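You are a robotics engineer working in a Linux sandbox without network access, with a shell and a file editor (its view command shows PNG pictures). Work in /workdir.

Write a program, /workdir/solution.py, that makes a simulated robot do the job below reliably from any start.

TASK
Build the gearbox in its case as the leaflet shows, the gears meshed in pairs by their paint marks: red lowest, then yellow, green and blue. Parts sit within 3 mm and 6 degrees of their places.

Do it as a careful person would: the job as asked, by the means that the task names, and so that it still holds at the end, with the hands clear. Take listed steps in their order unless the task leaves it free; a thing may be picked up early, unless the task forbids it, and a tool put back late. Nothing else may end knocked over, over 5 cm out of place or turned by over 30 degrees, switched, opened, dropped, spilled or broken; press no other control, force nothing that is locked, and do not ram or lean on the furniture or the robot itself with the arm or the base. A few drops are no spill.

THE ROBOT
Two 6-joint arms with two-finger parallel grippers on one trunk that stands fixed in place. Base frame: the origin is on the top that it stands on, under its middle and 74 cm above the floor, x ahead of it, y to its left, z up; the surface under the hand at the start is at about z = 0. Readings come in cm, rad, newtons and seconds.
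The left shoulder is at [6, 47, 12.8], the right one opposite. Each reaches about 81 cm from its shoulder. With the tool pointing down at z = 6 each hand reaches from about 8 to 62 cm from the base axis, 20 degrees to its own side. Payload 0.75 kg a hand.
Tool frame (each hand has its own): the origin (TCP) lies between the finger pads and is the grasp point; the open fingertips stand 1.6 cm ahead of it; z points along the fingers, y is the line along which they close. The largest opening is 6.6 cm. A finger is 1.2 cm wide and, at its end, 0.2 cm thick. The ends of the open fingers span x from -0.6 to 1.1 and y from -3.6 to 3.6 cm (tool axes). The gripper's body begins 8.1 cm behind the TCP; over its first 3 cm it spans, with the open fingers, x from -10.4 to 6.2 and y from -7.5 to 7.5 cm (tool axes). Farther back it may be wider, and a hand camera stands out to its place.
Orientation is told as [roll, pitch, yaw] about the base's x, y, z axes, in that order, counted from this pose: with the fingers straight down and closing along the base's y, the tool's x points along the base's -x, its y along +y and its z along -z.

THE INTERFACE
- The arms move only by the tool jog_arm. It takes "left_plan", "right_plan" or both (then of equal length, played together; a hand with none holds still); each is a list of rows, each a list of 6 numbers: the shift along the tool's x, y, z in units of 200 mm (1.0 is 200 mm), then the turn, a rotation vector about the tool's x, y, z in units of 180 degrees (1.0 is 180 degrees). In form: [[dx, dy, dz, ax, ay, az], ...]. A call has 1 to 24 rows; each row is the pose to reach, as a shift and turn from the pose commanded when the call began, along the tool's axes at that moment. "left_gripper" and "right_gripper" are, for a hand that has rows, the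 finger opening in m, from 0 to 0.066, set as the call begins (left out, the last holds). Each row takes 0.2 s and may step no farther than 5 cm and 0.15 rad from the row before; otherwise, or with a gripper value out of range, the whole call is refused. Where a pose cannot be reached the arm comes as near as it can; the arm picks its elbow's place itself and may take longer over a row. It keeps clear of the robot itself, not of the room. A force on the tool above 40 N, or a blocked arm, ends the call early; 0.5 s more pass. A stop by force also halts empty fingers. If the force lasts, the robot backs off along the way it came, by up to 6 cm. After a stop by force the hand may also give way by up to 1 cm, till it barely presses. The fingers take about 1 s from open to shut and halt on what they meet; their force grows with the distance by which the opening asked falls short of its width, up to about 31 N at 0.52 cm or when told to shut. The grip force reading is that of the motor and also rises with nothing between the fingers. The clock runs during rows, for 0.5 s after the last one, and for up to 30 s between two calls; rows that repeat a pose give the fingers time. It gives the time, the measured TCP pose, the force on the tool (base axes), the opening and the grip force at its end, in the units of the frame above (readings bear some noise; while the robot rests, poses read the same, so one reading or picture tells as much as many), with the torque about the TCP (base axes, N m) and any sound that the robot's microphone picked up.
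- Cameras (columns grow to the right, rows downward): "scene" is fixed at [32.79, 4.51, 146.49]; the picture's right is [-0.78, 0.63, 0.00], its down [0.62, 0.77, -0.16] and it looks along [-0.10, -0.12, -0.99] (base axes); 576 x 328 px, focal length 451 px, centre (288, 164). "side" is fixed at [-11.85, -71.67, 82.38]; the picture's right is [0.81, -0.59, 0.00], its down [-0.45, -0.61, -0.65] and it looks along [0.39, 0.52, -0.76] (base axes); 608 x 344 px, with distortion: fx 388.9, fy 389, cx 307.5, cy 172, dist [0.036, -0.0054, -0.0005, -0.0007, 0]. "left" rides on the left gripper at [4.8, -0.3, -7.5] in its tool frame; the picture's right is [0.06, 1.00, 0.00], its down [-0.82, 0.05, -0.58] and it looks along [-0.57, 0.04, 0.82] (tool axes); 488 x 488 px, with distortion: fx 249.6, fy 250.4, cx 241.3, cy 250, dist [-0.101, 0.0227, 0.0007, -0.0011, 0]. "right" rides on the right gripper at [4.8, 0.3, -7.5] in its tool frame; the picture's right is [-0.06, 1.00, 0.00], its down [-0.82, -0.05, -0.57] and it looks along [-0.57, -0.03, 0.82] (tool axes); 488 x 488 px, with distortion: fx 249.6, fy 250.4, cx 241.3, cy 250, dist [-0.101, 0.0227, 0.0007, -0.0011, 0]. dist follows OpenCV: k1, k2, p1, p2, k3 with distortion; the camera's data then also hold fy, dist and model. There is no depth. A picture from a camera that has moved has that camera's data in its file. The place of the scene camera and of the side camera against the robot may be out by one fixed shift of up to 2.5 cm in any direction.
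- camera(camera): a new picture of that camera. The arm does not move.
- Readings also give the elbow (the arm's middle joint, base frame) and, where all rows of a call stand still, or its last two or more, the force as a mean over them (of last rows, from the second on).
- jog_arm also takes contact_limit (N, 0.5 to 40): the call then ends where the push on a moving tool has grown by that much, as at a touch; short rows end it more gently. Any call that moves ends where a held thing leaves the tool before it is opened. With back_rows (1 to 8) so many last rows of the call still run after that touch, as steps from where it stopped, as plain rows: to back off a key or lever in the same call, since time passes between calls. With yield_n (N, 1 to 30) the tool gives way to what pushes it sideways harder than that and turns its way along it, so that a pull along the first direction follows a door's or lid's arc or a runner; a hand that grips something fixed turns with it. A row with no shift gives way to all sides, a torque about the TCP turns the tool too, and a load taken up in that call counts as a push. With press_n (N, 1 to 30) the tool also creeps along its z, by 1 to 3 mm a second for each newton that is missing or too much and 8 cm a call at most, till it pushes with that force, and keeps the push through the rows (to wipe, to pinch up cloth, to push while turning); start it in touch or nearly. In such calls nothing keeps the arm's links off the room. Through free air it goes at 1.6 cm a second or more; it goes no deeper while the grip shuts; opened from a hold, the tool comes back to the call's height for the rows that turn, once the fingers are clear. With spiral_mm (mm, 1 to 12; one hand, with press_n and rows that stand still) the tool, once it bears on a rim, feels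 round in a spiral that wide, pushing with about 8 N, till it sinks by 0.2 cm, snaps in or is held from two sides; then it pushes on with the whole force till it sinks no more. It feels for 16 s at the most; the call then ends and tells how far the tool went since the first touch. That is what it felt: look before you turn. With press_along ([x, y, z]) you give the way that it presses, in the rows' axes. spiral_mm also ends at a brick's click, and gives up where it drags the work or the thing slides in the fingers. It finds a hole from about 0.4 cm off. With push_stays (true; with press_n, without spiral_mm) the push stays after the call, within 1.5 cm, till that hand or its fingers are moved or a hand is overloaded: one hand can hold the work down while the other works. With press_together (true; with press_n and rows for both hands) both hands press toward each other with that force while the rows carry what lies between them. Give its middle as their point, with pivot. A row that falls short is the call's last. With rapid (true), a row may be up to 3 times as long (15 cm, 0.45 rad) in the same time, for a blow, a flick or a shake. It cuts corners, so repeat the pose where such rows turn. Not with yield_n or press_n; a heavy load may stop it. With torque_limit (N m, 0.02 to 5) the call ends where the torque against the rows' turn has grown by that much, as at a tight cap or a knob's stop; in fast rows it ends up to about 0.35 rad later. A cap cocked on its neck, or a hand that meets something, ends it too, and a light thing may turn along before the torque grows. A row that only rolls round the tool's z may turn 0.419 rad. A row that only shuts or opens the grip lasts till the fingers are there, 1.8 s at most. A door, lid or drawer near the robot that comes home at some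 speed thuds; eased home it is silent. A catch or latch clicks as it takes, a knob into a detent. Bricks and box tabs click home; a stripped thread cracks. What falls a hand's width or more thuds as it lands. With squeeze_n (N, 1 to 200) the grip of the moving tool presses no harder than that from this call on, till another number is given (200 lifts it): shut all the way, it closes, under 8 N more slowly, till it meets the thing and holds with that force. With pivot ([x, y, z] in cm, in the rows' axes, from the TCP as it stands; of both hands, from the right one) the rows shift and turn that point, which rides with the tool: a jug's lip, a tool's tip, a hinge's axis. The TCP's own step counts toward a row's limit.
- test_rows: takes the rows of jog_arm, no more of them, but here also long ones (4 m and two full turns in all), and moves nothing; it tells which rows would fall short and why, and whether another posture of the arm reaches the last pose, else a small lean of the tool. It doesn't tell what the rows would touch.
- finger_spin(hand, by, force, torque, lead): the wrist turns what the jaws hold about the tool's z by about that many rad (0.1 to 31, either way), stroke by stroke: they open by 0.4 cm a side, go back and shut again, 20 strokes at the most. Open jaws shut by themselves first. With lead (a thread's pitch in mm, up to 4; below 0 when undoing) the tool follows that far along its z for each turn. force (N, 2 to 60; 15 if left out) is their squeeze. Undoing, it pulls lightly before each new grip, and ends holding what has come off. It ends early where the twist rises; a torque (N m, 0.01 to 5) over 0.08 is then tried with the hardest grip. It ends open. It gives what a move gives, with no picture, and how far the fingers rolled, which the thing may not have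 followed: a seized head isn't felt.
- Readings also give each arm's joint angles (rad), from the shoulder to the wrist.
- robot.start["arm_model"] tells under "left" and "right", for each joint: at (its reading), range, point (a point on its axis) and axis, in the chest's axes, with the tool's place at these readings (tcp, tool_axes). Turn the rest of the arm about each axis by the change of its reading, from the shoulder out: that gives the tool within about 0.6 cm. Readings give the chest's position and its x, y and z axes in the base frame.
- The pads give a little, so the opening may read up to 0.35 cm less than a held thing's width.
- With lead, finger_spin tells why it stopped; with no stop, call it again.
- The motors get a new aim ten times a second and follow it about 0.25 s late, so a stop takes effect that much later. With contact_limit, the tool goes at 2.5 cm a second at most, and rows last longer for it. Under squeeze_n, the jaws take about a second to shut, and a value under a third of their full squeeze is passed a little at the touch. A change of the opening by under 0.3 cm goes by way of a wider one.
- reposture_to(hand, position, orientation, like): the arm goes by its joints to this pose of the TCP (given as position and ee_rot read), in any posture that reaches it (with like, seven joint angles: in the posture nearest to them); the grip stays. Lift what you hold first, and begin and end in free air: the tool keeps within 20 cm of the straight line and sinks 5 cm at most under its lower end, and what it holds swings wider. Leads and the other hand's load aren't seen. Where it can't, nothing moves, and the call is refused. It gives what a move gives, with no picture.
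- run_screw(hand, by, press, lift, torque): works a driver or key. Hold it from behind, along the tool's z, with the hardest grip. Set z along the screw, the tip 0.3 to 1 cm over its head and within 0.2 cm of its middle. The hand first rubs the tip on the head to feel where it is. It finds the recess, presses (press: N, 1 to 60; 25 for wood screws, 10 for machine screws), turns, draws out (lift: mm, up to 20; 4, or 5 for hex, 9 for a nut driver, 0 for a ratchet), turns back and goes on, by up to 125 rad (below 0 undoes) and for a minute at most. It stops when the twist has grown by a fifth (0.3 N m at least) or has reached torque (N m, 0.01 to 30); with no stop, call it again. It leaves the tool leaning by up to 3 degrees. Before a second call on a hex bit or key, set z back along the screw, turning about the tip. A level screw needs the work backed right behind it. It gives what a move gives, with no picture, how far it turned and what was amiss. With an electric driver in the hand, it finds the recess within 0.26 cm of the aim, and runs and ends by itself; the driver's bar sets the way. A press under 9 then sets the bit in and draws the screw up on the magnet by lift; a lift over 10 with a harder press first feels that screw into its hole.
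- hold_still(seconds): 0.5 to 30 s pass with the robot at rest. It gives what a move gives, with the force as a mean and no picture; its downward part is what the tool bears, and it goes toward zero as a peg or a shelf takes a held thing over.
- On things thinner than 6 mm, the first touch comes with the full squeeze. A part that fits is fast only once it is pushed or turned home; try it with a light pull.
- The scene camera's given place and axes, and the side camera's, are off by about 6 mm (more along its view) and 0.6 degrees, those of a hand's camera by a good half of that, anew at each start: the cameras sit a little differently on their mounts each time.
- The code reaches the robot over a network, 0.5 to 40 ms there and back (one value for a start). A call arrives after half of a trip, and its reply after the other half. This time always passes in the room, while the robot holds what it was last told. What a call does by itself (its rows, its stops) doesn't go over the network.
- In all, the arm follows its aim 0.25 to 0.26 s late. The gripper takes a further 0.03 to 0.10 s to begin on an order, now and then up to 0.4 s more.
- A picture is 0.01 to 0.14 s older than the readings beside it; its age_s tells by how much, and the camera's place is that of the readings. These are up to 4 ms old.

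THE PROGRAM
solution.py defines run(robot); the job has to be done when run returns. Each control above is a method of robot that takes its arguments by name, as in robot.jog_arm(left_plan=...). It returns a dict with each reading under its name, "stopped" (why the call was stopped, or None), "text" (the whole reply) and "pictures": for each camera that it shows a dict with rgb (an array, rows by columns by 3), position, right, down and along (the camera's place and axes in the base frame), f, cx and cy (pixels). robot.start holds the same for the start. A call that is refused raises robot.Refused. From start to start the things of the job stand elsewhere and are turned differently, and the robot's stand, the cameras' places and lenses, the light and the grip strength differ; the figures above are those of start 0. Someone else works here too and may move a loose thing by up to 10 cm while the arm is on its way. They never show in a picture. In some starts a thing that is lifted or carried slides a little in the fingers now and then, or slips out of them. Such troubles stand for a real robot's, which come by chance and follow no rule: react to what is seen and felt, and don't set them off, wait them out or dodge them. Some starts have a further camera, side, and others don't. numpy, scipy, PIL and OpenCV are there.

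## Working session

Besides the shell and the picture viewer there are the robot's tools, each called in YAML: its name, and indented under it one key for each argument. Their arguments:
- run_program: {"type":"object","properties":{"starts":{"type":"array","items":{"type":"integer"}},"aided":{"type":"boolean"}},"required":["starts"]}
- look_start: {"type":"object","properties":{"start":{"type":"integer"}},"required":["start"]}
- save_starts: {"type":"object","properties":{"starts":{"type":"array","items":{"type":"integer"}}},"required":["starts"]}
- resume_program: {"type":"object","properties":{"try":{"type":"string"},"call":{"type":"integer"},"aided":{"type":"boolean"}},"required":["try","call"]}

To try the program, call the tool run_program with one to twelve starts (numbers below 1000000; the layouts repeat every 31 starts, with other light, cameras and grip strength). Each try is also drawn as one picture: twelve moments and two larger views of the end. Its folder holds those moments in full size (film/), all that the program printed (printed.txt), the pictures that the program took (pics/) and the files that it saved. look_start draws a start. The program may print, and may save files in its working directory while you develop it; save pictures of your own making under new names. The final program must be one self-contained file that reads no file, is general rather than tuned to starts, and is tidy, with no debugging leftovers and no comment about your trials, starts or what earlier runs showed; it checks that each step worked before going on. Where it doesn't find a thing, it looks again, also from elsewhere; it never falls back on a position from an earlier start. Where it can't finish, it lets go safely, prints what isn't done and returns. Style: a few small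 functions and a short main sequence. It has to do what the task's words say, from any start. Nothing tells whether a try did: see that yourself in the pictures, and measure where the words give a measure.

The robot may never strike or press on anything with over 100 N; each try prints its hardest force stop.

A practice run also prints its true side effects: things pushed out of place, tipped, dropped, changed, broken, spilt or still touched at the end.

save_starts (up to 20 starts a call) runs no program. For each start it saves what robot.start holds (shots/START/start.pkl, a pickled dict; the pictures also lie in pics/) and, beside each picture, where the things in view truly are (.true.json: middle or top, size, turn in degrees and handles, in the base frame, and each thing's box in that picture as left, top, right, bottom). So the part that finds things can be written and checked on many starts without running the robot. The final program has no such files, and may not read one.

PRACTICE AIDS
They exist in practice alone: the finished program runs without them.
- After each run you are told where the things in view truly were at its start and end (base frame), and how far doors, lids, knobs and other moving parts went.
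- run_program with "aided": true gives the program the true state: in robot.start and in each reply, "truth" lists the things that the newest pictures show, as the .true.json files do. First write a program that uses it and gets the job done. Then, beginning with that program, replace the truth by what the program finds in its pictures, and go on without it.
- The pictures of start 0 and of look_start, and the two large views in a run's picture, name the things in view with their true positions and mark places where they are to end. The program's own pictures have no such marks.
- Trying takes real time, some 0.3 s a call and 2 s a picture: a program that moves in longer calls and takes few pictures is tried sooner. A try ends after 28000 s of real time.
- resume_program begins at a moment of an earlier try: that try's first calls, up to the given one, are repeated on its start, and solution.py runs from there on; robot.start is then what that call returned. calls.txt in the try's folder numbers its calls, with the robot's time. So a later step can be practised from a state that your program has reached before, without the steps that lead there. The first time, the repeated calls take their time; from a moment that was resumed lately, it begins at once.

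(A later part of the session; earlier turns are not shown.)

```bash
cd /workdir/dev; cat src/80_work.py
```

```text
# ---------------------------------------------------------------- handling

ROUGHLY, CLOSELY, PLUMB = np.array([[0.25, 0.25, 0.4], [0.13, 0.13, 0.17], [0.12, 0.12, 0.45]])
DRUM_SAG = np.array([0, -0.016, -0.007, 0, 0, 0])
BACKDROPS = {SHAFTS[0]: (*INPUT_AXIS, 5.2), SHAFTS[1]: (-5.0, -2.4, 2.5)}


def locate(view, part, pose, reach, tilt=0.0):
    """Corrects a part's pose across the line of sight and, from its apparent size, along it; also gives its likeness."""
    mark, side = apply(pose, part.faces[0].points.mean(0)), view.tool[:3, 1]
    sight = unit(mark - view.pose[:3, 3])
    shifts = [0.8 * sight, min(reach, 0.8) * side, reach * np.cross(side, sight)]
    turns = [{DRUM: 1.6, PLATE: 0.2}.get(part, 0) * pose[:3, 2], tilt * side]
    turns += [0.1 * np.cross(side, Z)] if tilt and part is not DRUM else []
    likeness, found = best_pose([view], part.faces, pose, shifts, turns, mark, tries=500 if tilt or part is DRUM else 300)
    return likeness, found @ turn(2, -between(pose, found)[5] * (part is DRUM))


def track(views, part, pose):
    """Locates a part in the newest of these views; the height of a shaft's small top takes them all."""
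    if part not in SHAFTS:
        return locate(views[-1], part, pose, 0.8)
    _, pose = best_pose(views, part.faces, pose, [0.8 * X, 0.8 * Y, 0.3 * Z * (len(views) > 1)])
    return best_pose(views[-1:], part.faces, pose, [0.1 * X, 0.1 * Y])


def measure(view, part, pose):
    """Locates a part that may have slid or pivoted between the fingers."""
    if part in SHAFTS:
        return best_pose([view], part.faces, pose, [2 * pose[:3, 2], 0.15 * view.tool[:3, 1]])
    fits = [locate(view, part, pose, 1.5 if part is DRUM else 0.5, tilt) for tilt in (0, 0.3, 0.9)]
    doubts = [0, 0.005 if part in BEARINGS else 0.015, 0.2 if part in WASHERS else 0.06]
    if part in WASHERS:
        fits[0] = best_pose([view], part.faces, pose, 0.5 * pose[:3, :2].T)
    return fits[np.argmax([likeness - doubt for (likeness, _), doubt in zip(fits, doubts)])]


def gauge(arm):
    """Measures how the part lies in the fingers now; tells whether it showed there."""
    view = arm.look()
    likeness, pose = measure(view, arm.part, view.tool @ arm.held)
    if likeness > arm.part.sure:
        arm.held = inv(view.tool) @ pose
    return likeness > arm.part.sure


def check_hold(arm):
    if abs(arm.width + 0.08 - 2 * arm.part.radius) > 0.4 or not gauge(arm):
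        raise Trouble("it is not in the fingers as it should be")


def check_plumb(bench, arm, hover):
    """Holds a shaft's foot before a backdrop that sets it off, and sees where it hangs."""
    backdrop = apply(bench.case, BACKDROPS[arm.part])
    sight = hover[:3, 3] - apply(hover @ inv(arm.held), arm.mount[:3, 3])
    foot = backdrop + sight * (hover[2, 3] + 1.5 - backdrop[2]) / sight[2] + 0.7 * unit(sight * [1, 1, 0])
    bench.go(arm, shift(foot - hover[:3, 3]) @ hover @ inv(arm.held))
    view = arm.look()
    pose, side = view.tool @ arm.held, view.tool[:3, 1]
    _, pose = best_pose([view], [*arm.part.faces, foot_edge(arm.part.radius)], pose, [0.5 * Z, 0.1 * side],
                        [0.12 * side, 0.015 * np.cross(side, Z)], apply(view.tool, PINCH), tries=200)
    arm.held = inv(view.tool) @ pose


def case_drift(bench, view):
    """How far off the case appears from where the hand is now."""
    likeness, case = best_pose([view], [BOLT_RIMS], bench.case, [0.6 * X, 0.6 * Y])
    return (case - bench.case)[:3, 3] * (likeness > 0.6)


def is_home(bench, part, pose):
    """Whether the part, at this pose, is on its axis, all the way down and level."""
    marks = part.solids[:, :3] * [1, 1, 0]
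    errors = (apply(pose, marks) - apply(bench.home(part), marks)) * [0.5, 0.5, 0.5 if part in WASHERS else 1]
    return norm(errors, axis=1).max() + part.radius * norm(pose[:2, 2]) * (part in BEARINGS) < 0.5 and norm(pose[:2, 2]) < 0.1


def check_place(bench, view, part, goal):
    """Sees that the part stayed in its place once it was let go, and how a bearing came to rest."""
    found = measure(view, part, goal) if part in BEARINGS else best_pose([view], part.faces[:1], goal, [0.2 * X, 0.2 * Y])
    likeness, bench.places[part] = found
    if likeness < 0.35:
        raise Trouble("it is not to be seen in its place")


def close_on(bench, arm, part):
    """Shuts the fingers, which square the part and centre it between them."""
    arm.grip(0)
    if arm.width < (2 * part.radius - 0.25 if part.height > 5 else 0.5):
        part.pinch -= 0.12 * (arm.width < 0.5)
        arm.grip(opening(part))
        raise Trouble("the fingers did not close on its middle")
    held = inv(arm.pose) @ bench.places.pop(part)
    arm.part, arm.held = part, shift(PINCH) @ twist(np.r_[0, 0, 0, held[1, 2] * np.cross(Y, held[:3, 2])]) @ shift(-PINCH) @ held
    if part is not PLATE:
        arm.held[1, 3] = 0
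    if part is DRUM:
        arm.sag = arm.sag + DRUM_SAG


def let_go(bench, arm, place):
    bench.places[arm.part], arm.part = place, None
    arm.grip(arm.width + 0.8)


def pick(bench, part, move):
    """Comes down on the part in steps, seeing after each that it is still there, and lifts it."""
    arm, bench.places[part], views = move.arm, move.start, []
    bench.go(arm, raised(arm, move.start @ move.grasp, 5))
    arm.grip(opening(part))
    for above in (part.height - part.pinch + 1.0, 0, 0, 0):
        views.append(arm.look())
        likeness, bench.places[part] = track(views, part, bench.places[part])
        if likeness < part.sure:
            raise Trouble("it is no longer where it was")
        goal = bench.places[part] @ move.grasp
        if norm((goal - arm.pose)[:3, 3]) < 0.3:
            break
        arm.settle(shift(above * Z) @ goal, ROUGHLY if above else CLOSELY)
    for _ in range(3 * (part in WASHERS)):
        if (goal - arm.pose)[2, 3] < PRESS - 0.15:
            arm.nudge(-0.6 * PRESS * Z, 0.4)
    close_on(bench, arm, part)
    rise(arm, 5 if part in SHAFTS else 4)
    check_hold(arm)


def sink(arm, goal, patience):
    """Lowers the held part till it is borne, stirring and twisting it where it catches."""
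    aimed = lowest = height = arm.load[2, 3]
    entry, stuck = aimed - HOVER, 0
    tippy, pace = arm.part in (*SHAFTS, *WASHERS, DRUM), 0.22 if arm.part in (*BEARINGS, *WASHERS) else 0.4
    while lowest > goal[2] - 0.3 and stuck < (1 if height < goal[2] + 0.25 else patience):
        entering = lowest > entry - 0.5
        drop = min(pace if entering else 1.0, aimed - max(lowest - (0.7 if entering and tippy else 1.3), goal[2] - 0.9))
        step = np.r_[np.clip(goal - arm.load[:3, 3], -0.3, 0.3)[:2] * 0.4 * entering, -drop]
        swing = (0.015 if arm.part is PLATE else 0.06) * min(stuck, 3)
        arm.nudge(step, 0.33 + 0.1 * stuck, swing)
        height, aimed = arm.load[2, 3], aimed - drop
        stuck = stuck + 1 if height > max(lowest - 0.15, aimed + 0.5) else 0
        lowest = min(lowest, height)
    arm.relax()


def ease_in(arm, goal):
    """Slides a bearing that has tipped into its pocket toward its low side; tells whether it is in far enough to be let go."""
    low_side = arm.load[:3, 2] * [1, 1, 0]
    if norm(low_side) > 0.06:
        for drop in (0, 0.7, 0.5):
            arm.nudge(0.25 * unit(low_side) - drop * Z, 0.33)
        arm.relax()
        gauge(arm)
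    return arm.load[2, 3] < goal[2, 3] + 0.42 and norm(arm.load[:2, 2]) < 0.2


def set_down(bench, arm, goal):
    bench.go(arm, raised(arm, goal @ inv(arm.held), 4))
    arm.settle(shift(HOVER * Z) @ goal @ inv(arm.held), ROUGHLY)
    sink(arm, goal[:3, 3] - Z, 1)
    let_go(bench, arm, goal)
    rise(arm, 4)
    if lies(goal):
        del bench.places[DRUM]  # it may roll, so it is looked for anew


def next_offset(part, offset, tipped):
    """Where to try next: a flat part that caught has tipped away from the edge that it met."""
    if part.height < 5 and part is not PLATE and norm(tipped[:2]) > 0.06:
        return offset + (0.13 if part in BEARINGS else -0.13) * unit(tipped * [1, 1, 0])
    return apply(turn(2, 2.4), np.hypot(norm(offset), 0.15) * unit(offset) if offset.any() else 0.03 * X)


def fit(bench, arm, part):
    """Feels the held part onto its shaft or into its pocket, and lets go once it is all the way down."""
    lift, in_pocket = part.entry - part.seat + HOVER, part in (*BEARINGS, DRUM, PLATE)
    offset = np.zeros(3)
    for _ in range(10 if part.height > 5 else 5):
        goal = handiest(bench, arm, bench.home(part) @ turn(2, YAWS * (part is not PLATE)), lift)
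        hover = shift(lift * Z) @ goal
        bench.go(arm, raised(arm, hover @ inv(arm.held), 2))
        check_hold(arm)
        if part in SHAFTS:
            check_plumb(bench, arm, hover)
        if part is DRUM:
            goal, hover = shift(case_drift(bench, arm.look())) @ [goal, hover]
        arm.settle(shift(offset) @ hover @ inv(arm.held), PLUMB, arm.held[:3, 3])
        sink(arm, goal[:3, 3] + offset, 4)
        upright = arm.held[:3, 2]
        if in_pocket:
            gauge(arm)
        if is_home(bench, part, arm.load) or part in BEARINGS and ease_in(arm, goal):
            let_go(bench, arm, goal)
            rise(arm, lift + 0.5)
            return check_place(bench, arm.look(), part, goal)
        rise(arm, max(hover[2, 3] + 0.5 - arm.load[2, 3], 1))
        check_hold(arm)
        offset = next_offset(part, offset, arm.pose[:3, :3] @ (arm.held[:3, 2] - upright))
    raise Trouble("it does not go home")


def back_off(bench, part):
    """After a mishap, takes the hand up from the work and feels whether it still holds the part."""
    arm = bench.busy
    bench.places.pop(part, None)
    with suppress(Trouble):
        arm.grip(0 if arm.part else max(arm.width, 2 * part.radius))
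    if arm.width < 0.5:
        arm.part = None
    with suppress(Trouble):
        rise(arm, max(19 - arm.pose[2, 3], 0))


def empty_hand(bench):
    """Puts what the hand still holds on the table; a flat part that sits askew in the fingers rights itself there."""
    arm = bench.busy
    if arm.part:
        lean = np.arctan2(arm.held[0, 2], -arm.held[2, 2]) * (arm.part.height < 5)
        arm.held = shift(PINCH) @ turn(1, lean - np.clip(lean, -0.4, 0.4)) @ shift(-PINCH) @ arm.held
        hover = handiest(bench, arm, shift(HOVER * Z) @ free_spots(bench, arm.part, arm.load, 100), 2.5)
        set_down(bench, arm, shift(-HOVER * Z) @ hover)


def search(bench, part):
    """Looks for a lost part under the hand, then in the case, then all over the table; tells whether it showed."""
    if not seek(bench, part, [bench.busy.pose[:3, 3] * [1, 1, 0], apply(bench.case, [1, 0, 4])]):
        survey(bench, part)
    return part in bench.places


def install(bench, part):
    """Takes one step after another, from wherever the part is, till it is home."""
    for _ in range(12):
        try:
            empty_hand(bench)
            if part not in bench.places and not any(search(bench, part) for _ in range(2)):
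                break
            if is_home(bench, part, bench.places[part]):
                return bench.built.append(part)
            move, goes_home = plan(bench, part)
            pick(bench, part, move)
            if goes_home:
                part.lean_costs[move.lean] += 1  # if it has to be done again, then rather another way
                fit(bench, move.arm, part)
            else:
                set_down(bench, move.arm, move.goal)
        except Trouble as trouble:
            print(f"The {part.name}: {trouble}.")
            back_off(bench, part)
    raise Trouble(f"the {part.name} could not be fitted")


def run(robot):
    bench = Bench(robot)
    try:
        calibrate(bench)
        survey(bench)
        for part in PARTS:
            install(bench, part)
        print("The gearbox is built.")
    except Trouble as trouble:
        print(f"Stopped, as {trouble}. Not built in:", ", ".join(part.name for part in PARTS if part not in bench.built))
    with suppress(Trouble):
        empty_hand(bench)
        for arm in bench.arms:
            bench.park(arm)
```

```bash
cd /workdir/dev; cat src/10_geometry.py src/20_arm.py src/60_plan.py
```

```text
"""Builds the gearbox in its case with two arms and their hand cameras.

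Lengths are in cm and angles in rad; poses are 4 x 4 matrices in the base frame.
"""
import itertools
from contextlib import suppress
from dataclasses import dataclass

import cv2
import numpy as np
from scipy.optimize import linear_sum_assignment
from scipy.spatial.transform import Rotation


class Trouble(Exception):
    """A step did not work."""


# ---------------------------------------------------------------- geometry

X, Y, Z = np.eye(3)
inv, norm = np.linalg.inv, np.linalg.norm
chance = np.random.default_rng(0)


def turn(axis, angle):
    """Turn about x, y or z (0, 1, 2); an array of angles gives an array of poses."""
    i, j = (axis + 1) % 3, (axis + 2) % 3
    pose = np.tile(np.eye(4), np.shape(angle) + (1, 1))
    pose[..., i, i] = pose[..., j, j] = np.cos(angle)
    pose[..., j, i], pose[..., i, j] = np.sin(angle), -np.sin(angle)
    return pose


def shift(by):
    pose = np.tile(np.eye(4), np.shape(by)[:-1] + (1, 1))
    pose[..., :3, 3] = by
    return pose


def flat(x, y, yaw=0.0, z=0.0):
    return shift([x, y, z]) @ turn(2, yaw)


def twist(vector):
    """The pose of a shift and a rotation vector."""
    pose = shift(vector[..., :3])
    pose[..., :3, :3] = Rotation.from_rotvec(vector[..., 3:]).as_matrix()
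    return pose


def between(a, b):
    """The shift and rotation vector that lead from pose a to pose b, in a's axes."""
    step = inv(a) @ b
    return np.concatenate([step[..., :3, 3], Rotation.from_matrix(step[..., :3, :3]).as_rotvec()], -1)


def apply(pose, points):
    moved = np.atleast_2d(points) @ np.swapaxes(pose[..., :3, :3], -1, -2) + pose[..., None, :3, 3]
    return moved[..., 0, :] if np.ndim(points) == 1 else moved


def unit(vector):
    return vector / norm(vector)


def heading(vector):
    return np.arctan2(vector[1], vector[0])


def lies(pose):
    return pose[2, 2] < 0.3


def wrap(angle, period=2 * np.pi):
    return (angle + period / 2) % period - period / 2


def spokes(count):
    angles = np.arange(count) * 2 * np.pi / count
    return np.c_[np.cos(angles), np.sin(angles), np.zeros(count)]


def square(centre, half, cell):
    steps = np.arange(-half, half, cell)
    return centre + steps[:, None, None] * X + steps[None, :, None] * Y


def circle(centre, radius, count, facing=1):
    """An outline: rows of a point and the normal there, facing outward (1) or inward (-1)."""
    return np.c_[centre + radius * spokes(count), facing * spokes(count)]


def placed(pose, outline):
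    return np.c_[apply(pose, outline[:, :3]), outline[:, 3:] @ pose[:3, :3].T]


def robust_fit(misfit, guess, scale, rounds=6):
    """Least squares in which errors well beyond the scale count for little."""
    values = np.array(guess, float)
    for _ in range(rounds):
        errors = misfit(values)
        slopes = np.array([misfit(values + step) - errors for step in 1e-3 * np.eye(len(values))]) / 1e-3
        weighted = slopes / (1 + errors ** 2 / max(scale, 2 * np.median(np.abs(errors))) ** 2)
        values -= np.linalg.lstsq(weighted @ slopes.T, weighted @ errors, rcond=None)[0]
    return values


# ---------------------------------------------------------------- arms

UPPER_ARM, FOREARM, HAND, ELBOW_CRANK = 30.585, 30.0, 19.97, 0.19596
JOINT_LOW = np.array([-3.0, -1.6, 0.55, -2.9, 0.25, -2.9])
JOINT_HIGH = np.array([3.0, 1.15, 2.95, 2.9, 2.12, 2.9])
ROW_UNITS = np.repeat([20.0, np.pi], 3)
PINCH = np.array([0.25, 0, 1.1])


def hand(yaw, lean):
    """The tool pointing down, turned by yaw and leaning toward its own camera's side."""
    return turn(2, yaw) @ turn(1, np.pi + lean)


class Arm:
    """One arm. Joints and poses are the true ones: the readings plus calibrated offsets."""

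    def __init__(self, robot, side):
        self.robot, self.side = robot, side
        model, chest = robot.start["arm_model"][side], np.array(robot.start["chest position"])
        self.shoulder = chest + model["point"][1]
        self.signs = np.where([1, 0, 0, 1, 0, 1], np.sign(model["axis"][0][2]), 1)
        tool = shift(chest + model["tcp"])
        tool[:3, :3] = np.transpose(model["tool_axes"])
        self.mount = twist(between(tool, camera_pose(robot.start["pictures"][side])))
        self.offsets, self.mount_error = np.zeros((2, 6))
        self.sag = np.array([0, -0.01, -0.012, 0, 0, 0])
        self.white = np.ones(3, np.float32)
        self.part = self.held = None
        self.read(robot.start)
        drooping = self.forward(self.motors + self.sag)
        self.aim = self.inverse(shift(drooping[:3, 3]) @ hand(heading(-drooping[:3, 0]), 0.0))

    def forward(self, q):
        q = np.moveaxis(q, -1, 0)
        return (shift(self.shoulder) @ turn(2, q[0]) @ turn(1, q[1] + ELBOW_CRANK) @ shift(UPPER_ARM * Z)
                @ turn(1, q[2] - ELBOW_CRANK) @ shift(FOREARM * Z)
                @ turn(2, q[3]) @ turn(1, q[4]) @ turn(2, q[5]) @ shift(HAND * Z))

    def inverse(self, pose):
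        x, y, z = np.moveaxis(pose[..., :3, 3] - HAND * pose[..., :3, 2] - self.shoulder, -1, 0)
        cosine = (x * x + y * y + z * z - UPPER_ARM ** 2 - FOREARM ** 2) / (2 * UPPER_ARM * FOREARM)
        bend, waist = np.arccos(np.clip(cosine, -1, 1)), np.arctan2(y, x)
        upper = np.arctan2(np.hypot(x, y), z) - np.arctan2(FOREARM * np.sin(bend), UPPER_ARM + FOREARM * np.cos(bend))
        wrist = turn(1, -upper - bend) @ turn(2, -waist) @ pose
        return np.stack([waist, upper - ELBOW_CRANK, bend + ELBOW_CRANK, np.arctan2(wrist[..., 1, 2], wrist[..., 0, 2]),
                         np.arccos(np.clip(wrist[..., 2, 2], -1, 1)), np.arctan2(wrist[..., 2, 1], -wrist[..., 2, 0])], -1)

    def slack(self, pose):
        """How far the tightest joint is from its end at these poses; negative out of reach."""
        q = self.inverse(pose)
        return np.minimum(q - JOINT_LOW, JOINT_HIGH - q).min(-1)

    def rates(self, q, point):
        """How a point that rides with the tool moves with each joint."""
        moved = self.forward(np.vstack([q, q + 1e-5 * np.eye(6)])) @ np.r_[point, 1]
        return (moved[1:] - moved[0])[:, :3].T / 1e-5

    def read(self, reply):
        """Takes in a reply; the tool's position is told more finely than the joints and refines them."""
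        q = np.delete(reply[self.side + "_joint angles"], 2) * self.signs
        rest = reply[self.side + "_position"] - self.forward(q)[:3, 3]
        self.motors = q + np.linalg.pinv(self.rates(q, np.zeros(3))) @ rest
        self.width = reply[self.side + "_width"]

    @property
    def joints(self):
        return self.motors + self.offsets

    @property
    def pose(self):
        return self.forward(self.joints)

    @property
    def load(self):
        """The pose of the part in the fingers."""
        return self.pose @ self.held

    def send(self, aims, **options):
        """Plays joint aims as rows."""
        for first in range(0, len(aims), 24):
            batch = np.array(aims[first:first + 24])
            rows = between(self.forward(self.aim), self.forward(batch)) / ROW_UNITS
            try:
                reply = self.robot.jog_arm(**{self.side + "_plan": rows.tolist()}, **options)
            except self.robot.Refused as refusal:
                raise Trouble(f"a move was refused ({refusal})") from refusal
            self.read(reply)
            stopped = reply["stopped"] or ("out of reach" if "out of reach" in reply["text"] else None)
            self.aim = self.motors if stopped else batch[-1]
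            if stopped:
                self.part = None if "left the tool" in stopped else self.part
                raise Trouble(f"the {self.side} arm was stopped ({stopped})")

    def follow(self, path):
        self.send(path - self.offsets + self.sag)

    def relax(self):
        """Aims at where the arm is, so that it no longer presses on anything."""
        self.follow(self.joints[None])

    def line(self, goal, step=1.5):
        way = between(self.pose, goal)
        count = int(max(norm(way[:3]) / step, norm(way[3:]) / 0.06)) + 1
        self.follow(self.inverse(self.pose @ twist(np.linspace(0, way, count + 1)[1:])))

    def stir(self, aim, width=0.5, swing=0.0):
        """Moves the aim while circling and twisting ever less, which frees the joints of their friction."""
        share = np.arange(1, 9) / 8
        circling = width * np.minimum(2 - 2 * share, 1) * np.exp(8j * np.pi / 3 * share)
        poses = self.forward(self.aim + np.minimum(2 * share, 1)[:, None] * (aim - self.aim))
        centres = shift(apply(poses, PINCH))
        moves = shift(np.c_[circling.real, circling.imag, 0 * share]) @ turn(2, swing * np.sin(2 * np.pi * share))
        self.send(self.inverse(centres @ moves @ inv(centres) @ poses))

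    def nudge(self, step, width, swing=0.0):
        self.stir(self.inverse(shift(step) @ self.forward(self.aim + self.offsets)) - self.offsets, width, swing)

    def settle(self, goal, within, point=PINCH):
        """Stirs the tool to the goal till a point of it is in place or is borne, and so learns the arm's sag."""
        if self.slack(goal) < -0.08:
            raise Trouble(f"the {self.side} hand does not reach")
        self.line(shift(0.3 * Z) @ goal)
        sag, borne = self.sag, 0
        for _ in range(5):
            self.stir(self.inverse(goal) - self.offsets + sag)
            sag = sag + 0.7 * (np.clip(self.aim - self.motors, -0.04, 0.04) - sag)
            error = apply(self.pose, point) - apply(goal, point)
            borne += error[2] > 0.3
            if borne == 3:
                return self.relax()
            if norm(error / within) < 1:
                break
        self.sag = sag

    def grip(self, width):
        self.send([self.aim], **{self.side + "_gripper": float(np.clip(width / 100, 0, 0.066))})

    def look(self):
        return View(self.robot.camera(camera=self.side)["pictures"][self.side], self)


# ---------------------------------------------------------------- planning

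LINE_OF_SIGHT = np.linspace([1.3, 0, -1], [4.8, 0, -7.5], 6)


def post(arm, inward, radius, height, lean=0.0):
    """A pose round the arm's own shoulder, inward being the bearing toward the other arm."""
    bearing = -inward * np.sign(arm.shoulder[1])
    return flat(*arm.shoulder[:2], bearing) @ shift([radius, 0, height]) @ hand(0.0, lean)


def hand_points(width):
    """Points over the outside of the hand at this opening, in the tool's frame."""
    points = []
    for back in (0, 0.6, 1.4, 2.4, 3.6, 4.5, 5.3, 6.1, 7.0):
        half, thick = min(0.5 + 0.5 * back, 3.0), min(0.2 + 0.56 * back, 3.0)
        points += [(max(0.25 - 0.05 * back, 0) + x * half, side * (width / 2 + y * thick), 1.6 - back)
                   for x in (-1, 0, 1) for y in (0.1, 1) for side in (1, -1)]
    for x0, x1, half, z in ((-3.4, 2.6, 7.7, -8.1), (-1.3, 1.7, 1.0, -7.1), (3.9, 6.3, 1.3, -6.9), (-10.6, -6, 2.3, -9.4)):
        points += itertools.product(np.linspace(x0, x1, int(x1 - x0) + 1), np.linspace(-half, half, int(2 * half) + 1), [z])
    return np.vstack([points] + [4 * spokes(16) - back * Z for back in (13, 16, 19, 22)])


def column(place, radius, top, hollow=-np.inf):
    """An obstacle (a function that tells how far points are from it): an upright cylinder or tube."""
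    def gap(x, y, z):
        away = np.sqrt((x - float(place[0])) ** 2 + (y - float(place[1])) ** 2)
        return np.maximum(np.maximum(hollow - away, away - float(radius)), z - float(top))
    return gap


def columns(pose, solids):
    tops = apply(pose, np.array(solids)[:, :3])
    return [column(top, radius, top[2]) for top, (*_, radius) in zip(tops, solids)]


def wall(case):
    """The case's wall as an obstacle."""
    corners = apply(case, np.c_[RIM, RIM[:, 0]]) - case[:3, 3]
    bearings, radii = heading(corners.T), norm(RIM, axis=1)

    def gap(x, y, z):
        x, y = x - float(case[0, 3]), y - float(case[1, 3])
        beside = np.sqrt(x * x + y * y) - np.interp(np.arctan2(y, x), bearings, radii, period=2 * np.pi)
        return np.maximum(np.abs(beside) - 0.45, z - RIM_TOP)
    return gap


def tent(pose):
    """The leaflet, folded like a tent, as an obstacle."""
    def gap(x, y, z):
        ahead, aside = (a * x + b * y + c for a, b, _, c in inv(pose)[:2].tolist())
        slope = (np.abs(ahead - 15) - 15.6) * float(np.sin(LEAFLET_SLOPE)) + z * float(np.cos(LEAFLET_SLOPE))
        return np.maximum(np.maximum(slope, z - 27), np.abs(aside) - 21.4)
    return gap


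def gaps(poses, points, obstacles):
    """For each pose, how far the nearest of the tool's points is from the table and from each obstacle."""
    x, y, z = np.moveaxis(apply(poses, points), -1, 0).astype(np.float32, "C")
    return np.stack([z.min(-1)] + [gap(x, y, z).min(-1) for gap in obstacles], -1)


def pose_costs(arm, poses, points, obstacles, least=0.0, lift=0.0):
    """How cramped each pose is; infinite where the hand cannot reach it and rise from it, or does more than graze."""
    slack = np.minimum(arm.slack(poses), arm.slack(shift(lift * Z) @ poses))
    cost = np.full(slack.shape, np.inf)
    room = gaps(poses[slack > 0], points, obstacles) - least
    nearness = 2 * np.exp(-2 * np.abs(room[:, 1:])).sum(-1) - 40 * np.minimum(room, 0).sum(-1)
    cost[slack > 0] = np.where(room.min(-1) > -0.35, nearness, np.inf)
    return cost + np.exp(-8 * np.abs(slack))


def cheapest(cost):
    return np.unravel_index(np.argmin(cost), cost.shape)


def joint_path(arm, stations, step):
    """Rows along straight joint moves through the stations."""
    path = []
    for a, b in zip(stations, stations[1:]):
        poses = arm.forward(np.linspace(a, b, 11))
        moves = between(poses[:-1], poses[1:])
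        count = int(10 * max(norm(moves[:, :3], axis=1).max() / step, norm(moves[:, 3:], axis=1).max() / 0.11)) + 1
        path += list(np.linspace(a, b, count + 1)[1:]) + [b]


def raised(arm, pose, by):
    """A pose that much higher, drawn in toward the shoulder as far as the reach demands."""
    inward = (arm.shoulder - pose[:3, 3]) * [1, 1, 0]
    poses = shift(by * Z + np.linspace(0, 0.4, 21)[:, None] * inward) @ pose
    return poses[np.argmax(np.minimum(arm.slack(poses), -0.04))]


def rise(arm, by):
    """Takes the hand straight up."""
    heights = np.linspace(0, by, int(by) + 2)[1:]
    arm.follow(arm.inverse(np.array([raised(arm, arm.pose, height) for height in heights])))


def travel(arm, goal, obstacles):
    """Goes to the goal by the lowest way that keeps clear of the obstacles."""
    carried = [apply(arm.held, arm.part.points() - droop * arm.load[2, :3]) for droop in (0, 1.5) if arm.part]
    points = np.vstack([hand_points(arm.width), *carried])
    ends = np.array([arm.pose, goal])
    needed = np.minimum(gaps(ends, points, obstacles).min(0) - 0.15, 1.5)
    best = (-np.inf, None)
    rises = sorted(itertools.product((0, 3, 6, 10, 15, 21), repeat=2), key=sum)
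    for detour, heights in itertools.product((0, 0.3, 0.5, 0.7), rises):
        ways = [raised(arm, flat(*chance.normal(0, detour * by, 2)) @ end, by) for end, by in zip(ends, heights) if by]
        stations = [arm.pose, *ways, goal]
        path = joint_path(arm, arm.inverse(np.array(stations)), 2.5 if arm.part else 3.3)
        spare = np.min(gaps(arm.forward(np.vstack([path, (path[1:] + path[:-1]) / 2])), points, obstacles) - needed)
        if spare > best[0] and all(arm.slack(way) > -0.05 for way in ways):
            best = spare, path
        if best[0] >= 0:
            break
    if best[0] < -0.7:
        raise Trouble("there is no clear way for the arm")
    arm.follow(best[1])


def viewpoint(arm, target, distance, obstacles, yaw, spread=0.0):
    """A clear pose from which the hand's camera looks down on the target, about that far off and at that yaw."""
    yaws, leans, rays, extras = np.meshgrid(yaw + np.arange(-5, 6) * 0.3, np.arange(-3, 4) * 0.2,
                                            (0.15, 0.3, 0.5), (0, 3, 7, 12, 20), indexing="ij")
    sight = np.stack([-np.sin(rays), 0 * rays, np.cos(rays)], -1)
    poses = shift(target) @ hand(yaws, leans) @ shift(-arm.mount[:3, 3] - (distance + extras)[..., None] * sight)
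    cost = 2 * (rays - leans) ** 2 + 0.7 * np.abs(yaws - yaw) + 0.08 * extras + spread * rays + 0.7 * np.abs(leans)
    cost[arm.slack(poses) < 0.02] = np.inf
    for batch in np.array_split(np.argsort(cost, axis=None), 20):
        options = poses.reshape(-1, 4, 4)[batch]
        total = cost.flat[batch] + pose_costs(arm, options, hand_points(6.6), obstacles, least=1.5)
        if np.isfinite(total.min()):
            return options[total.argmin()]
    raise Trouble("there is no place to look from")
```

```bash
cd /workdir/dev; cat src/50_parts.py src/70_bench.py
```

```text
# ---------------------------------------------------------------- the parts

@dataclass
class Holder:
    """What a part is laid out on: how far it lifts the part, the room it takes, and its faces in the part's frame."""
    lift: float
    solids: list
    faces: list


@dataclass(eq=False)
class Part:
    """A part. Its frame has the origin in the middle of its foot, and z up."""
    name: str
    axis: tuple         # where it belongs in the case
    radius: float       # where the fingers take it
    height: float
    pinch: float        # how far above its foot they take it
    entry: float        # the height of its foot where it meets its pocket or shaft
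    seat: float         # the height of its foot when it is home
    faces: list         # what locates it
    traits: list = ()   # what tells it from its like
    period: float = 0   # the turn after which it looks the same; 0 if it is round
    holder: Holder = None
    solids: list = None  # the upright cylinders it is made of: x, y, top and radius
    grips: list = None   # where it may be taken: x, y and the hand's yaw
    flank: list = ()     # how it looks when it lies on its side
    sure: float = 0.4    # the likeness at which it counts as seen

    def __post_init__(self):
        self.solids = np.array(self.solids or [(0, 0, self.height, self.radius)])
        self.grips = np.array(self.grips or [(0, 0, yaw) for yaw in YAWS])
        self.badge, self.tries = [*self.traits, *self.faces][0], 30 + 10 * int(self.period) ** 2
        self.lean_costs = 8 * (LEANS - 0.1) ** 2 if self.holder is REST else 2 * (LEANS + 0.1) ** 2

    def points(self):
        return np.vstack([[x, y, z] + radius * np.vstack([spokes(8), spokes(4) / 3]) for x, y, top, radius in self.solids
                          for z in np.arange(0, top, 2.5)])


YAWS, LEANS = np.radians(np.arange(-180, 180, 10)), np.arange(-9, 10) * 0.1
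BLOCK = Holder(0.4, [(0, 0, 2.6, 4.3)], [slab("yellow", 7, 6, shift(2.6 * Z), 0.9)])
BLOCK_BLOB = ring("yellow", -9, 3.7, 2.6, margin=1.2)
REST = Holder(1.4, [(0, 0, -1.0, 3.0), (0, -1.5, 1.0, 0.7), (0, 1.5, 1.0, 0.7)],
              [slab("blue", 4.6, 4.6, shift(-1.1 * Z), 0.6, 0.5), ridge()])
BOLT_RIMS = joined([rim("light", 0.3, RIM_TOP, centre=hole) for hole in BOLT_HOLES])
LEAFLET_SLOPE = np.pi / 3
LEAFLET = slab("light", 30, 42, shift(0.5 * Z) @ turn(1, -LEAFLET_SLOPE) @ shift(15 * X), 2.5)
PLATE_BORES = np.array([DRUM_AXIS, INPUT_AXIS, OUTPUT_AXIS]) - DRUM_AXIS
PLATE_MIDDLE = np.array([-4.1, -0.5])


def bearing(name, axis, radius, seal):
    return Part(name + " ball bearing", axis, radius, 1.1, 1.1, BOSS_TOP, POCKET_FLOOR, [ring("red", *seal, 1.1)])


def shaft(name, axis, radius, length, steel):
    body = shade(scatter(0, 0.3, np.linspace(7, length - 1, 30), 30)[0], scatter(2, 2.5, 2.6, 30)[0], steel)
    return Part(name + " shaft", axis, radius, length, length - 2.5, 5.2, 1.8,
                [rim("plain", radius - 0.13, length, sign=-1)], [body], np.pi, BLOCK, sure=0.58)


def gear(colour, level, on, count, paint, steel):
    radius = (count + 1.5) / 10
    body = shade(scatter(1.4, radius - 0.3, 1.4, 30)[0], scatter(radius + 0.7, radius + 1, 0, 30)[0], steel)
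    return Part(f"{colour} marked {on.name.split()[0]} gear", on.axis, radius, 1.4, 0.8, on.seat + on.height, 5.2 + 1.7 * level,
                [rim(colour, paint, 1.7)], [ring(colour, paint, 1.25, 1.66), teeth(radius, count, 1.5), body],
                2 * np.pi / count)


def washer(name, on, inner, outer):
    return Part(name + " shaft washer", on.axis, outer, 0.2, 0.8, on.seat + on.height, 12.0,
                [ring("yellow", inner, outer, 0.15)], [], np.pi, REST)


BEARINGS = [bearing("small", INPUT_AXIS, 1.75, (1.08, 1.43)), bearing("large", OUTPUT_AXIS, 2.0, (1.175, 1.67))]
SHAFTS = [shaft("input", INPUT_AXIS, 0.75, 13.2, 1), shaft("output", OUTPUT_AXIS, 0.85, 12.0, -1)]
GEAR_PAIRS = [[gear(colour, level, SHAFTS[0], 16 + 3 * level, 0.895, 1), gear(colour, level, SHAFTS[1], 28 - 3 * level, 0.96, -1)]
              for level, colour in enumerate(HUES)]
WASHERS = [washer("small", SHAFTS[0], 0.755, 1.375), washer("large", SHAFTS[1], 0.855, 1.47)]
DRUM_DISC, DRUM_SKIN, DRUM_TIP = rim("light", 1.6, 8.9, 0.2), drum_skin(0.8), rim("plain", 0.4, 10.2, 0.15, -1, 0.3)
DRUM = Part("selector drum", DRUM_AXIS, 1.9, 10.2, 7.3, BOSS_TOP, 3.1, [DRUM_DISC, DRUM_SKIN, DRUM_TIP],
            [ring("light", 0.6, 1.55, 8.9, 0.35, sign=-1)], np.pi, solids=[(0, 0, 8.9, 1.9), (0, 0, 10.2, 0.6)],
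            flank=[DRUM_SKIN, drum_skin(-0.1)], sure=0.45)
END_FOR_END = shift(10.5 * Z) @ turn(0, np.pi)
BUSH_SIZES = list(zip(PLATE_BORES, (0.92, 1.07, 1.17)))
BUSHES = [ring("yellow", outer - 0.36, outer, 0.85, centre=hole) for hole, outer in BUSH_SIZES]
BUSH_RIMS = [rim("yellow", outer, 0.85, sign=-1, centre=hole) for hole, outer in BUSH_SIZES]
PLATE = Part("bearing plate", DRUM_AXIS, 1.53, 0.9, 0.65, 15.0, 12.2, [joined(BUSHES), joined(BUSH_RIMS)], BUSHES,
             sure=0.45, period=2 * np.pi, solids=[(x, y, 0.9, 1.7) for x, y in PLATE_BORES],
             grips=[(*hole, heading(hole - PLATE_MIDDLE) + flip + off)
                    for hole in PLATE_BORES for flip in (0, np.pi) for off in (-0.15, 0, 0.15)])
EMPTY_BLOCKS = [Part("empty block", None, 0, 2.6, 0, 0, 0, [ring("light", -1, 0.55, 2.6, 0.7, sign=-1)], [], np.pi, BLOCK, sure=0.8)
                for _ in range(3)]
STEPS = [BEARINGS, SHAFTS, *GEAR_PAIRS, WASHERS, [DRUM], [PLATE]]
PARTS = [part for number, step in enumerate(STEPS) for part in (step[::-1] if number % 2 else step)]


def groups(places, apart):
    """For each place, the number of the first place that lies near it."""
    places = np.reshape(places, (-1, 3))
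    return np.array([np.argmax(norm((places - place)[:, :2], axis=1) < apart) for place in places], int)


def appraise(view, part, place, reach):
    """How well the part, as it is laid out, fits near this place; and its pose."""
    faces = [*part.faces, *part.traits, *(part.holder.faces if part.holder else [])]
    return best_pose([view], faces, shift(place), [reach * X, reach * Y], [part.period / 2 * Z], tries=part.tries)


def witnesses(views, points):
    """The four nearest views that show these points."""
    showing = [view for view in views if view.shows(points) > 0.9]
    return sorted(showing, key=lambda view: norm((view.pose[:3, 3] - points[0]) * [1.5, 1.5, 1]))[:4]


def finds_laid_out(views, part):
    """The likeness and pose of the part at each place where the views may show it as it is laid out."""
    face, reach = (BLOCK_BLOB, 1.2) if part.holder is BLOCK else (part.badge, 0.4)
    lift = part.holder.lift if part.holder else 0
    places = np.vstack([face.candidates(view, np.r_[view.tool[:2, 3], lift], 24) for view in views])
    group = groups(places, 2)
    for place in (np.median(places[group == k], 0) for k in set(group)):
        fits = [appraise(view, part, place, reach) for view in witnesses(views, place + part.height * Z + 1.5 * spokes(12))]
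        if fits:
            yield np.mean(sorted(score for score, _ in fits)[-3:]), max(fits, key=lambda fit: fit[0])[1]


def finds_tumbled(views, part, centre):
    """The likeness and pose of the part wherever round centre it may rest on something, level or aslant."""
    faces, badge = [*part.faces, *part.traits], part.badge.points[0, 2] * Z
    shapes = [part.badge] + [ring(part.badge.tint, -1, 0.9, badge[2], 0.9)] * (part not in (DRUM, PLATE))
    for view, lift, shape in itertools.product(views, (1, 4, 7, 10), shapes):
        for place in shape.candidates(view, np.r_[centre[:2], lift], 17):
            showing = witnesses(views, place + badge + 1.5 * spokes(12))[:3]
            if len(showing) < 2:
                continue
            shifts = [1.7 * unit(place + badge - view.pose[:3, 3]), 0.3 * X, 0.3 * Y]
            likeness, pose = best_pose(showing, [part.badge], shift(place), shifts, [0.9 * X, 0.9 * Y], place + badge, 150)
            mark = apply(pose, badge)
            for guess, tilt in ((shift(mark - badge), 0), (pose, 0.15)) if likeness > part.sure else ():
                turns = [part.period / 2 * guess[:3, 2], tilt * X, tilt * Y]
                likeness, found = best_pose(showing, faces, guess, [0.05 * X, 0.05 * Y, 0.2 * Z], turns, mark, 60 + part.tries)
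                yield likeness - 0.1 * tilt, found


def finds_lying(views, part, place):
    """The likeness and pose of the part, if it lay on its side at this place."""
    centre = np.r_[place[:2], part.radius]
    showing = witnesses(views, centre + 3 * spokes(12))
    for yaw in np.arange(4) * np.pi / 4 if showing else ():
        pose = shift(centre) @ turn(2, yaw) @ turn(1, np.pi / 2) @ shift(-part.height / 2 * Z)
        yield best_pose(showing, part.flank, pose, [3.5 * X, 3.5 * Y], [0.5 * Z, 1.6 * pose[:3, 2]], centre, tries=500)


def find_parts(views, parts, earlier):
    """Gives each part the pose at the place that suits it best, above all its earlier one; no place twice."""
    finds = [(row, *find) for row, part in enumerate(parts) for find in finds_laid_out(views, part) if find[0] > part.sure - 0.1]
    finds.sort(key=lambda find: find[1])
    merits, found = np.zeros((len(parts), len(finds))), {}
    for (row, likeness, pose), spot in zip(finds, groups([pose[:3, 3] for *_, pose in finds], 3)):
        unmoved = parts[row] in earlier and norm((earlier[parts[row]] - pose)[:3, 3]) < 2
        merits[row, spot], found[row, spot] = likeness - parts[row].sure + 0.1 + 0.3 * unmoved, pose
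    return {parts[pair[0]]: found[pair] for pair in zip(*linear_sum_assignment(-merits)) if pair in found}


def find_part(views, part, place, home, others):
    """The likeness and pose of the part near a place, however it lies there; the other parts' places are known."""
    finds = list(finds_laid_out(views, part) if part in SHAFTS else finds_tumbled(views, part, place))
    finds += finds_lying(views, part, place) if part.flank else []
    taken = np.vstack([apply(pose, other.solids[:, :3]) for other, pose in others.items()])
    finds = [find for find in finds if norm(taken - apply(find[1], part.height * Z), axis=1).min() > 1 + part.height / 6]
    showing = witnesses(views, apply(home, part.faces[0].points))
    if len(showing) > 1:
        finds.append(best_pose(showing, part.faces[:1], home, [0.2 * X, 0.2 * Y]))
    return max(finds, key=lambda find: find[0], default=(0, None))


def strays(views, obstacles):
    """The places on the table where something shows that is none of the known obstacles."""
    layers = []
    for view in views:
        image, places = view.from_above(np.array([55, 0, 2]), 62, 0.25)
        light = np.log(image @ GREY + 15)
        light[norm(places - view.pose[:3, 3], axis=2) > 55] = np.nan
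        layers.append(blur((light - blur(light, 2)) ** 2, 4)[::3, ::3])
    contrast, places = np.sort(layers, 0)[1], places[::3, ::3]
    free = gaps(shift(places - 2 * Z), np.zeros((1, 3)), obstacles)[..., 1:].min(-1) > 1
    return places[peaks(contrast * (free & (places[..., 0] > 2)), 0, 5, 4)]


def find_leaflet(views, case):
    frame = case @ shift(20 * X)
    showing = sorted(views, key=lambda view: -view.shows(apply(frame, LEAFLET.points)))[:16]
    return best_pose(showing, [LEAFLET], frame, [9 * case[:3, 0], 20 * case[:3, 1]], [0.35 * Z], tries=250)[1]

# ---------------------------------------------------------------- the workplace

HOVER, PRESS = 1.1, 0.6
UNKNOWN_THINGS = column([0, 0], 200, 15)
CALIBRATION_VIEWS = ((0, 27), (0.9, 20), (1.8, 24), (2.7, 19), (0.2, 17), (-0.9, 24), (-1.8, 19), (-2.7, 22))
SURVEY_POSTS = np.array([(bearing, 21, 29, 0) for bearing in (-0.3, 0.3, 0.9, 1.5)]
                        + [(bearing, 37, 30, 0) for bearing in (1.35, 1.0, 0.65, 0.3, -0.05)]
                        + [(bearing, 49, 30, -0.22) for bearing in (0, 0.3, 0.55, 0.8, 1.1)])


class Bench:
    """The arms, and what is known of the things before them."""

    def __init__(self, robot):
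        self.robot, self.arms = robot, [Arm(robot, side) for side in ("left", "right")]
        self.busy = self.arms[0]
        self.fixtures = [column([0, 0], 6, 100), column([-10, 0], 9, 100)]
        self.fixtures += [column(arm.shoulder, *size) for arm in self.arms for size in ((11.5, 8.2), (9.5, 19))]
        self.case, self.places, self.holders, self.built = None, {}, {}, []

    def home(self, part):
        return self.case @ flat(*part.axis, z=part.seat)

    def over_case(self):
        return column(self.case[:3, 3], 10, 9)

    def obstacles(self, but=None):
        found = self.fixtures + ([] if self.places else [UNKNOWN_THINGS])
        for part, pose in self.holders.items():
            found += columns(pose, part.holder.solids)
        for part, pose in self.places.items():
            sideways = norm(pose[:2, 2])
            for x, y, top, radius in part.solids if part is not but else ():
                ends = apply(pose, [[x, y, z] for z in np.linspace(top, 0, int(1 + sideways * top / 2))])
                found += [column(end, radius, end[2] + sideways * radius) for end in ends]
        return found

    def park(self, arm):
        rest = post(arm, 0.1, 26, 24)
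        if norm((arm.pose - rest)[:3, 3]) > 3:
            travel(arm, rest, self.obstacles())

    def go(self, arm, goal):
        """Takes an arm to a pose, once the other is out of its way."""
        self.park(self.arms[arm is self.arms[0]])
        self.busy = arm
        travel(arm, goal, self.obstacles())

    def look_at(self, place, sights, distance):
        """Pictures of targets, each at its own yaw, by the arm that is nearest to the place and as far as it gets there."""
        arm, views = min(self.arms, key=lambda arm: norm(arm.shoulder - place)), []
        for target, yaw in sorted(sights, key=lambda sight: wrap(sight[1] - heading(place - arm.shoulder))):
            with suppress(Trouble):
                self.go(arm, viewpoint(arm, target, distance, self.obstacles(), yaw))
                arm.grip(6.6)
                views.append(arm.look())
        return views


def calibrate(bench):
    """Finds the case and, by looking at it from many sides, where the hands and their cameras truly are."""
    for arm in bench.arms:
        bench.park(arm)
    scene = View(bench.robot.camera(camera="scene")["pictures"]["scene"])
    rough = search_outline(scene, polygon(RIM, RIM_TOP, 0.3), [35, 0], 40, 0.3, np.arange(-np.pi, np.pi, 0.08))[1]
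    case, sightings = None, []
    for arm in sorted(bench.arms, key=lambda arm: norm(arm.shoulder - rough[:3, 3])):
        for roll, distance in CALIBRATION_VIEWS:
            middle = apply(rough if case is None else case, [1, 0, RIM_TOP])
            bench.go(arm, viewpoint(arm, middle, distance, bench.obstacles(), heading(middle - arm.shoulder) + roll, spread=2))
            view = arm.look()
            pose, points, holes = match_bolt_holes(dark_holes(view, middle, 18), case)
            if len(points) >= (7 if case is None else 5):
                sightings.append(Sighting(view, points, view.project(holes)))
                case, = adjust(bench.arms, [(pose if case is None else case, sightings)], 5)
    views = [sighting.view for sighting in sightings]
    if min(sum(view.arm is arm for view in views) for arm in bench.arms) < 4:
        raise Trouble("the case was not found")
    for reach in (3, 1.5):
        case, = adjust(bench.arms, [(case, [Match(view, case, CASE_OUTLINE, reach, GREY, 8) for view in views])], 0.4)
    for arm in bench.arms:
        arm.white = white_of([view for view in views if view.arm is arm], case)
    bench.case = case
    bench.fixtures += [wall(case), *columns(case, CASE_SOLIDS)]


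def look_around(bench):
    """Pictures of the whole table, each time from somewhat different places."""
    views = []
    for arm in bench.arms:
        arm.grip(6.6)
        for place in SURVEY_POSTS + chance.uniform(-1, 1, 4) * [0.08, 1, 0, 0]:
            bench.go(arm, post(arm, *place))
            views.append(arm.look())
    return views


def right_way_round(bench, pose):
    """Tells the lying drum's ends apart by their pins, of which the foot has the longer; and whether both showed."""
    ends, excess = [pose, pose @ END_FOR_END], [0, 0]
    for k, end in enumerate(ends):
        for view in bench.look_at(pose[:3, 3], [(apply(end, 19 * Z), heading(-end[:3, 2]))], 10):
            likeness, end = best_pose([view], [DRUM_DISC], end, [0.4 * X, 0.4 * Y])
            sharpness, tip = best_pose([view], [DRUM_TIP], end @ shift(0.15 * Z), [0.3 * end[:3, 2]])
            excess[k] = (between(end, tip)[2] - 0.15) * (min(likeness, sharpness) > 0.45)
    return ends[np.argmin(excess)], np.prod(excess) < 0


def seek(bench, part, places):
    """Looks from all sides at one place after another, and again at a doubtful find; tells whether the part showed."""
    for place in places:
        for caution in (0.12, 0):
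            views = bench.look_at(place, [(place - 6 * spoke, heading(spoke)) for spoke in spokes(7)], 25)
            likeness, pose = find_part(views, part, place, bench.home(part), bench.places)
            if likeness > part.sure + caution:
                bench.places[part] = pose
                return True
            if likeness < part.sure - 0.15:
                break
            place = apply(pose, part.points()).mean(0)
    return False


def survey(bench, sought=None):
    """Looks over the whole table, and then closely for the sought part and for any that did not show."""
    views = look_around(bench)
    if not bench.places:
        bench.fixtures.append(tent(find_leaflet(views, bench.case)))
    bench.places = find_parts(views, [part for part in PARTS + EMPTY_BLOCKS if part not in bench.built], bench.places)
    bench.holders = {part: pose for part, pose in bench.places.items() if part.holder} | bench.holders
    bench.places.update({part: bench.home(part) for part in bench.built})
    for part in PARTS:
        if part is sought or part not in bench.places:
            hints = [bench.places.pop(part)[:3, 3]] if part in bench.places else []
            seek(bench, part, [*hints, *strays(views, bench.obstacles() + [bench.over_case()])])


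@dataclass
class Move:
    """A way to carry a part: the arm, which lean, the grasp in the part's frame, and the part's first and last pose."""
    cost: float
    arm: Arm
    lean: int
    grasp: np.ndarray
    start: np.ndarray
    goal: np.ndarray


def opening(part):
    return min(2 * part.radius + (2.2 if part.holder or part is DRUM else 1.2), 6.6)


def best_move(bench, part, place, goal, lift):
    """The least cramped move from a place to a goal; a round part may turn about the upright on its way."""
    corner = 0.5 * (np.cos(LEANS) + np.abs(np.sin(LEANS)) - 1)
    pinches = shift((part.pinch + corner)[:, None] * Z) @ hand(0, LEANS) @ shift(-PINCH)
    grips = np.array([flat(*grip) for grip in part.grips])
    turns_freely = part is not PLATE and goal[2, 2] > 0.9
    ends = turn(2, YAWS) if turns_freely else grips
    linked = np.zeros((len(grips), len(ends))) if turns_freely else np.where(np.eye(len(grips)), 0, np.inf)
    picks, puts, obstacles = place @ grips[:, None] @ pinches, goal @ ends[:, None] @ pinches, bench.obstacles(part)
    jaws, moves = np.vstack([hand_points(opening(part)), hand_points(2 * part.radius)[:12], LINE_OF_SIGHT]), []
    overhang = 3 * (norm(part.grips[:, None, :2] - part.solids[:, :2].mean(0), axis=2) > 3.5) * (goal[2, 3] > RIM_TOP)
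    for arm in bench.arms:
        pick = pose_costs(arm, picks, jaws, obstacles, lift=3.5) + 5 * np.abs(picks[..., 2, 1]) + overhang
        put = pose_costs(arm, puts, hand_points(2 * part.radius + 0.7), obstacles, lift=lift)
        outstretched = np.maximum(1.15 - arm.inverse(shift(lift * Z) @ puts)[..., 2], 0)
        put += (15 if part.height > 5 else 4) * outstretched ** 2
        first, last = arm.inverse(picks)[:, None, :, 5], arm.inverse(puts)[..., 5]
        cost = pick[:, None] + put + linked[..., None] + part.lean_costs + 0.1 * (np.abs(first) + np.abs(first - last))
        cost[..., LEANS < (-0.65 if part.height > 5 else -1)] = np.inf
        grip, end, lean = cheapest(cost)
        moves.append(Move(cost.min(), arm, lean, grips[grip] @ pinches[lean], place, goal @ ends[end] @ inv(grips[grip])))
    return min(moves, key=lambda move: move.cost)


def free_spots(bench, part, pose, count):
    """Some poses on the table, within both arms' reach, where the part has room; on its side if it is so now."""
    spots = shift(chance.uniform([12, -25, 0], [42, 25, 0], (400, 3))) @ turn(2, chance.uniform(-np.pi, np.pi, 400))
    if lies(pose):
        spots = spots @ shift(part.radius * Z - pose[:3, 3]) @ pose
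    room = gaps(spots, part.points(), bench.obstacles(part) + [bench.over_case()])[:, 1:].min(1)
    return spots[np.argsort(-np.minimum(room, 4))[:count]]


def handiest(bench, arm, goals, lift):
    """The one of these poses of the held part that cramps the hand least."""
    poses = goals @ inv(arm.held)
    cost = pose_costs(arm, poses, hand_points(arm.width + 0.7), bench.obstacles(), -PRESS * (arm.part in WASHERS), lift)
    if np.isinf(cost.min()):
        raise Trouble("it cannot be put there as it is held")
    return goals[np.argmin(cost + 0.1 * np.abs(arm.inverse(poses)[:, 5] - arm.joints[5]))]


def plan(bench, part):
    """The move that takes a part home, or else to a place from where it can be taken home; and whether it goes home."""
    place, home, lift = bench.places[part], bench.home(part), part.entry - part.seat + HOVER + 0.2
    place, known = right_way_round(bench, place) if part is DRUM and lies(place) else (place, True)
    direct = best_move(bench, part, place, home, lift)
    direct.cost += 0 if known else 100
    options, detour = [(direct.cost, direct)], 15 if part is DRUM and not lies(place) else 4
    for spot in free_spots(bench, part, place, 30) if direct.cost > detour + 3 and not part.holder else ():
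        onward = best_move(bench, part, spot, home, lift)
        for end in [np.eye(4)] + [END_FOR_END] * bool(lies(place)):
            relay = best_move(bench, part, place @ end, spot @ end, 3.5)
            options.append((detour + relay.cost + onward.cost, relay))
    cost, move = min(options, key=lambda option: option[0])
    if np.isinf(cost):
        raise Trouble("no hand can take it to its place")
    return move, move is direct
```

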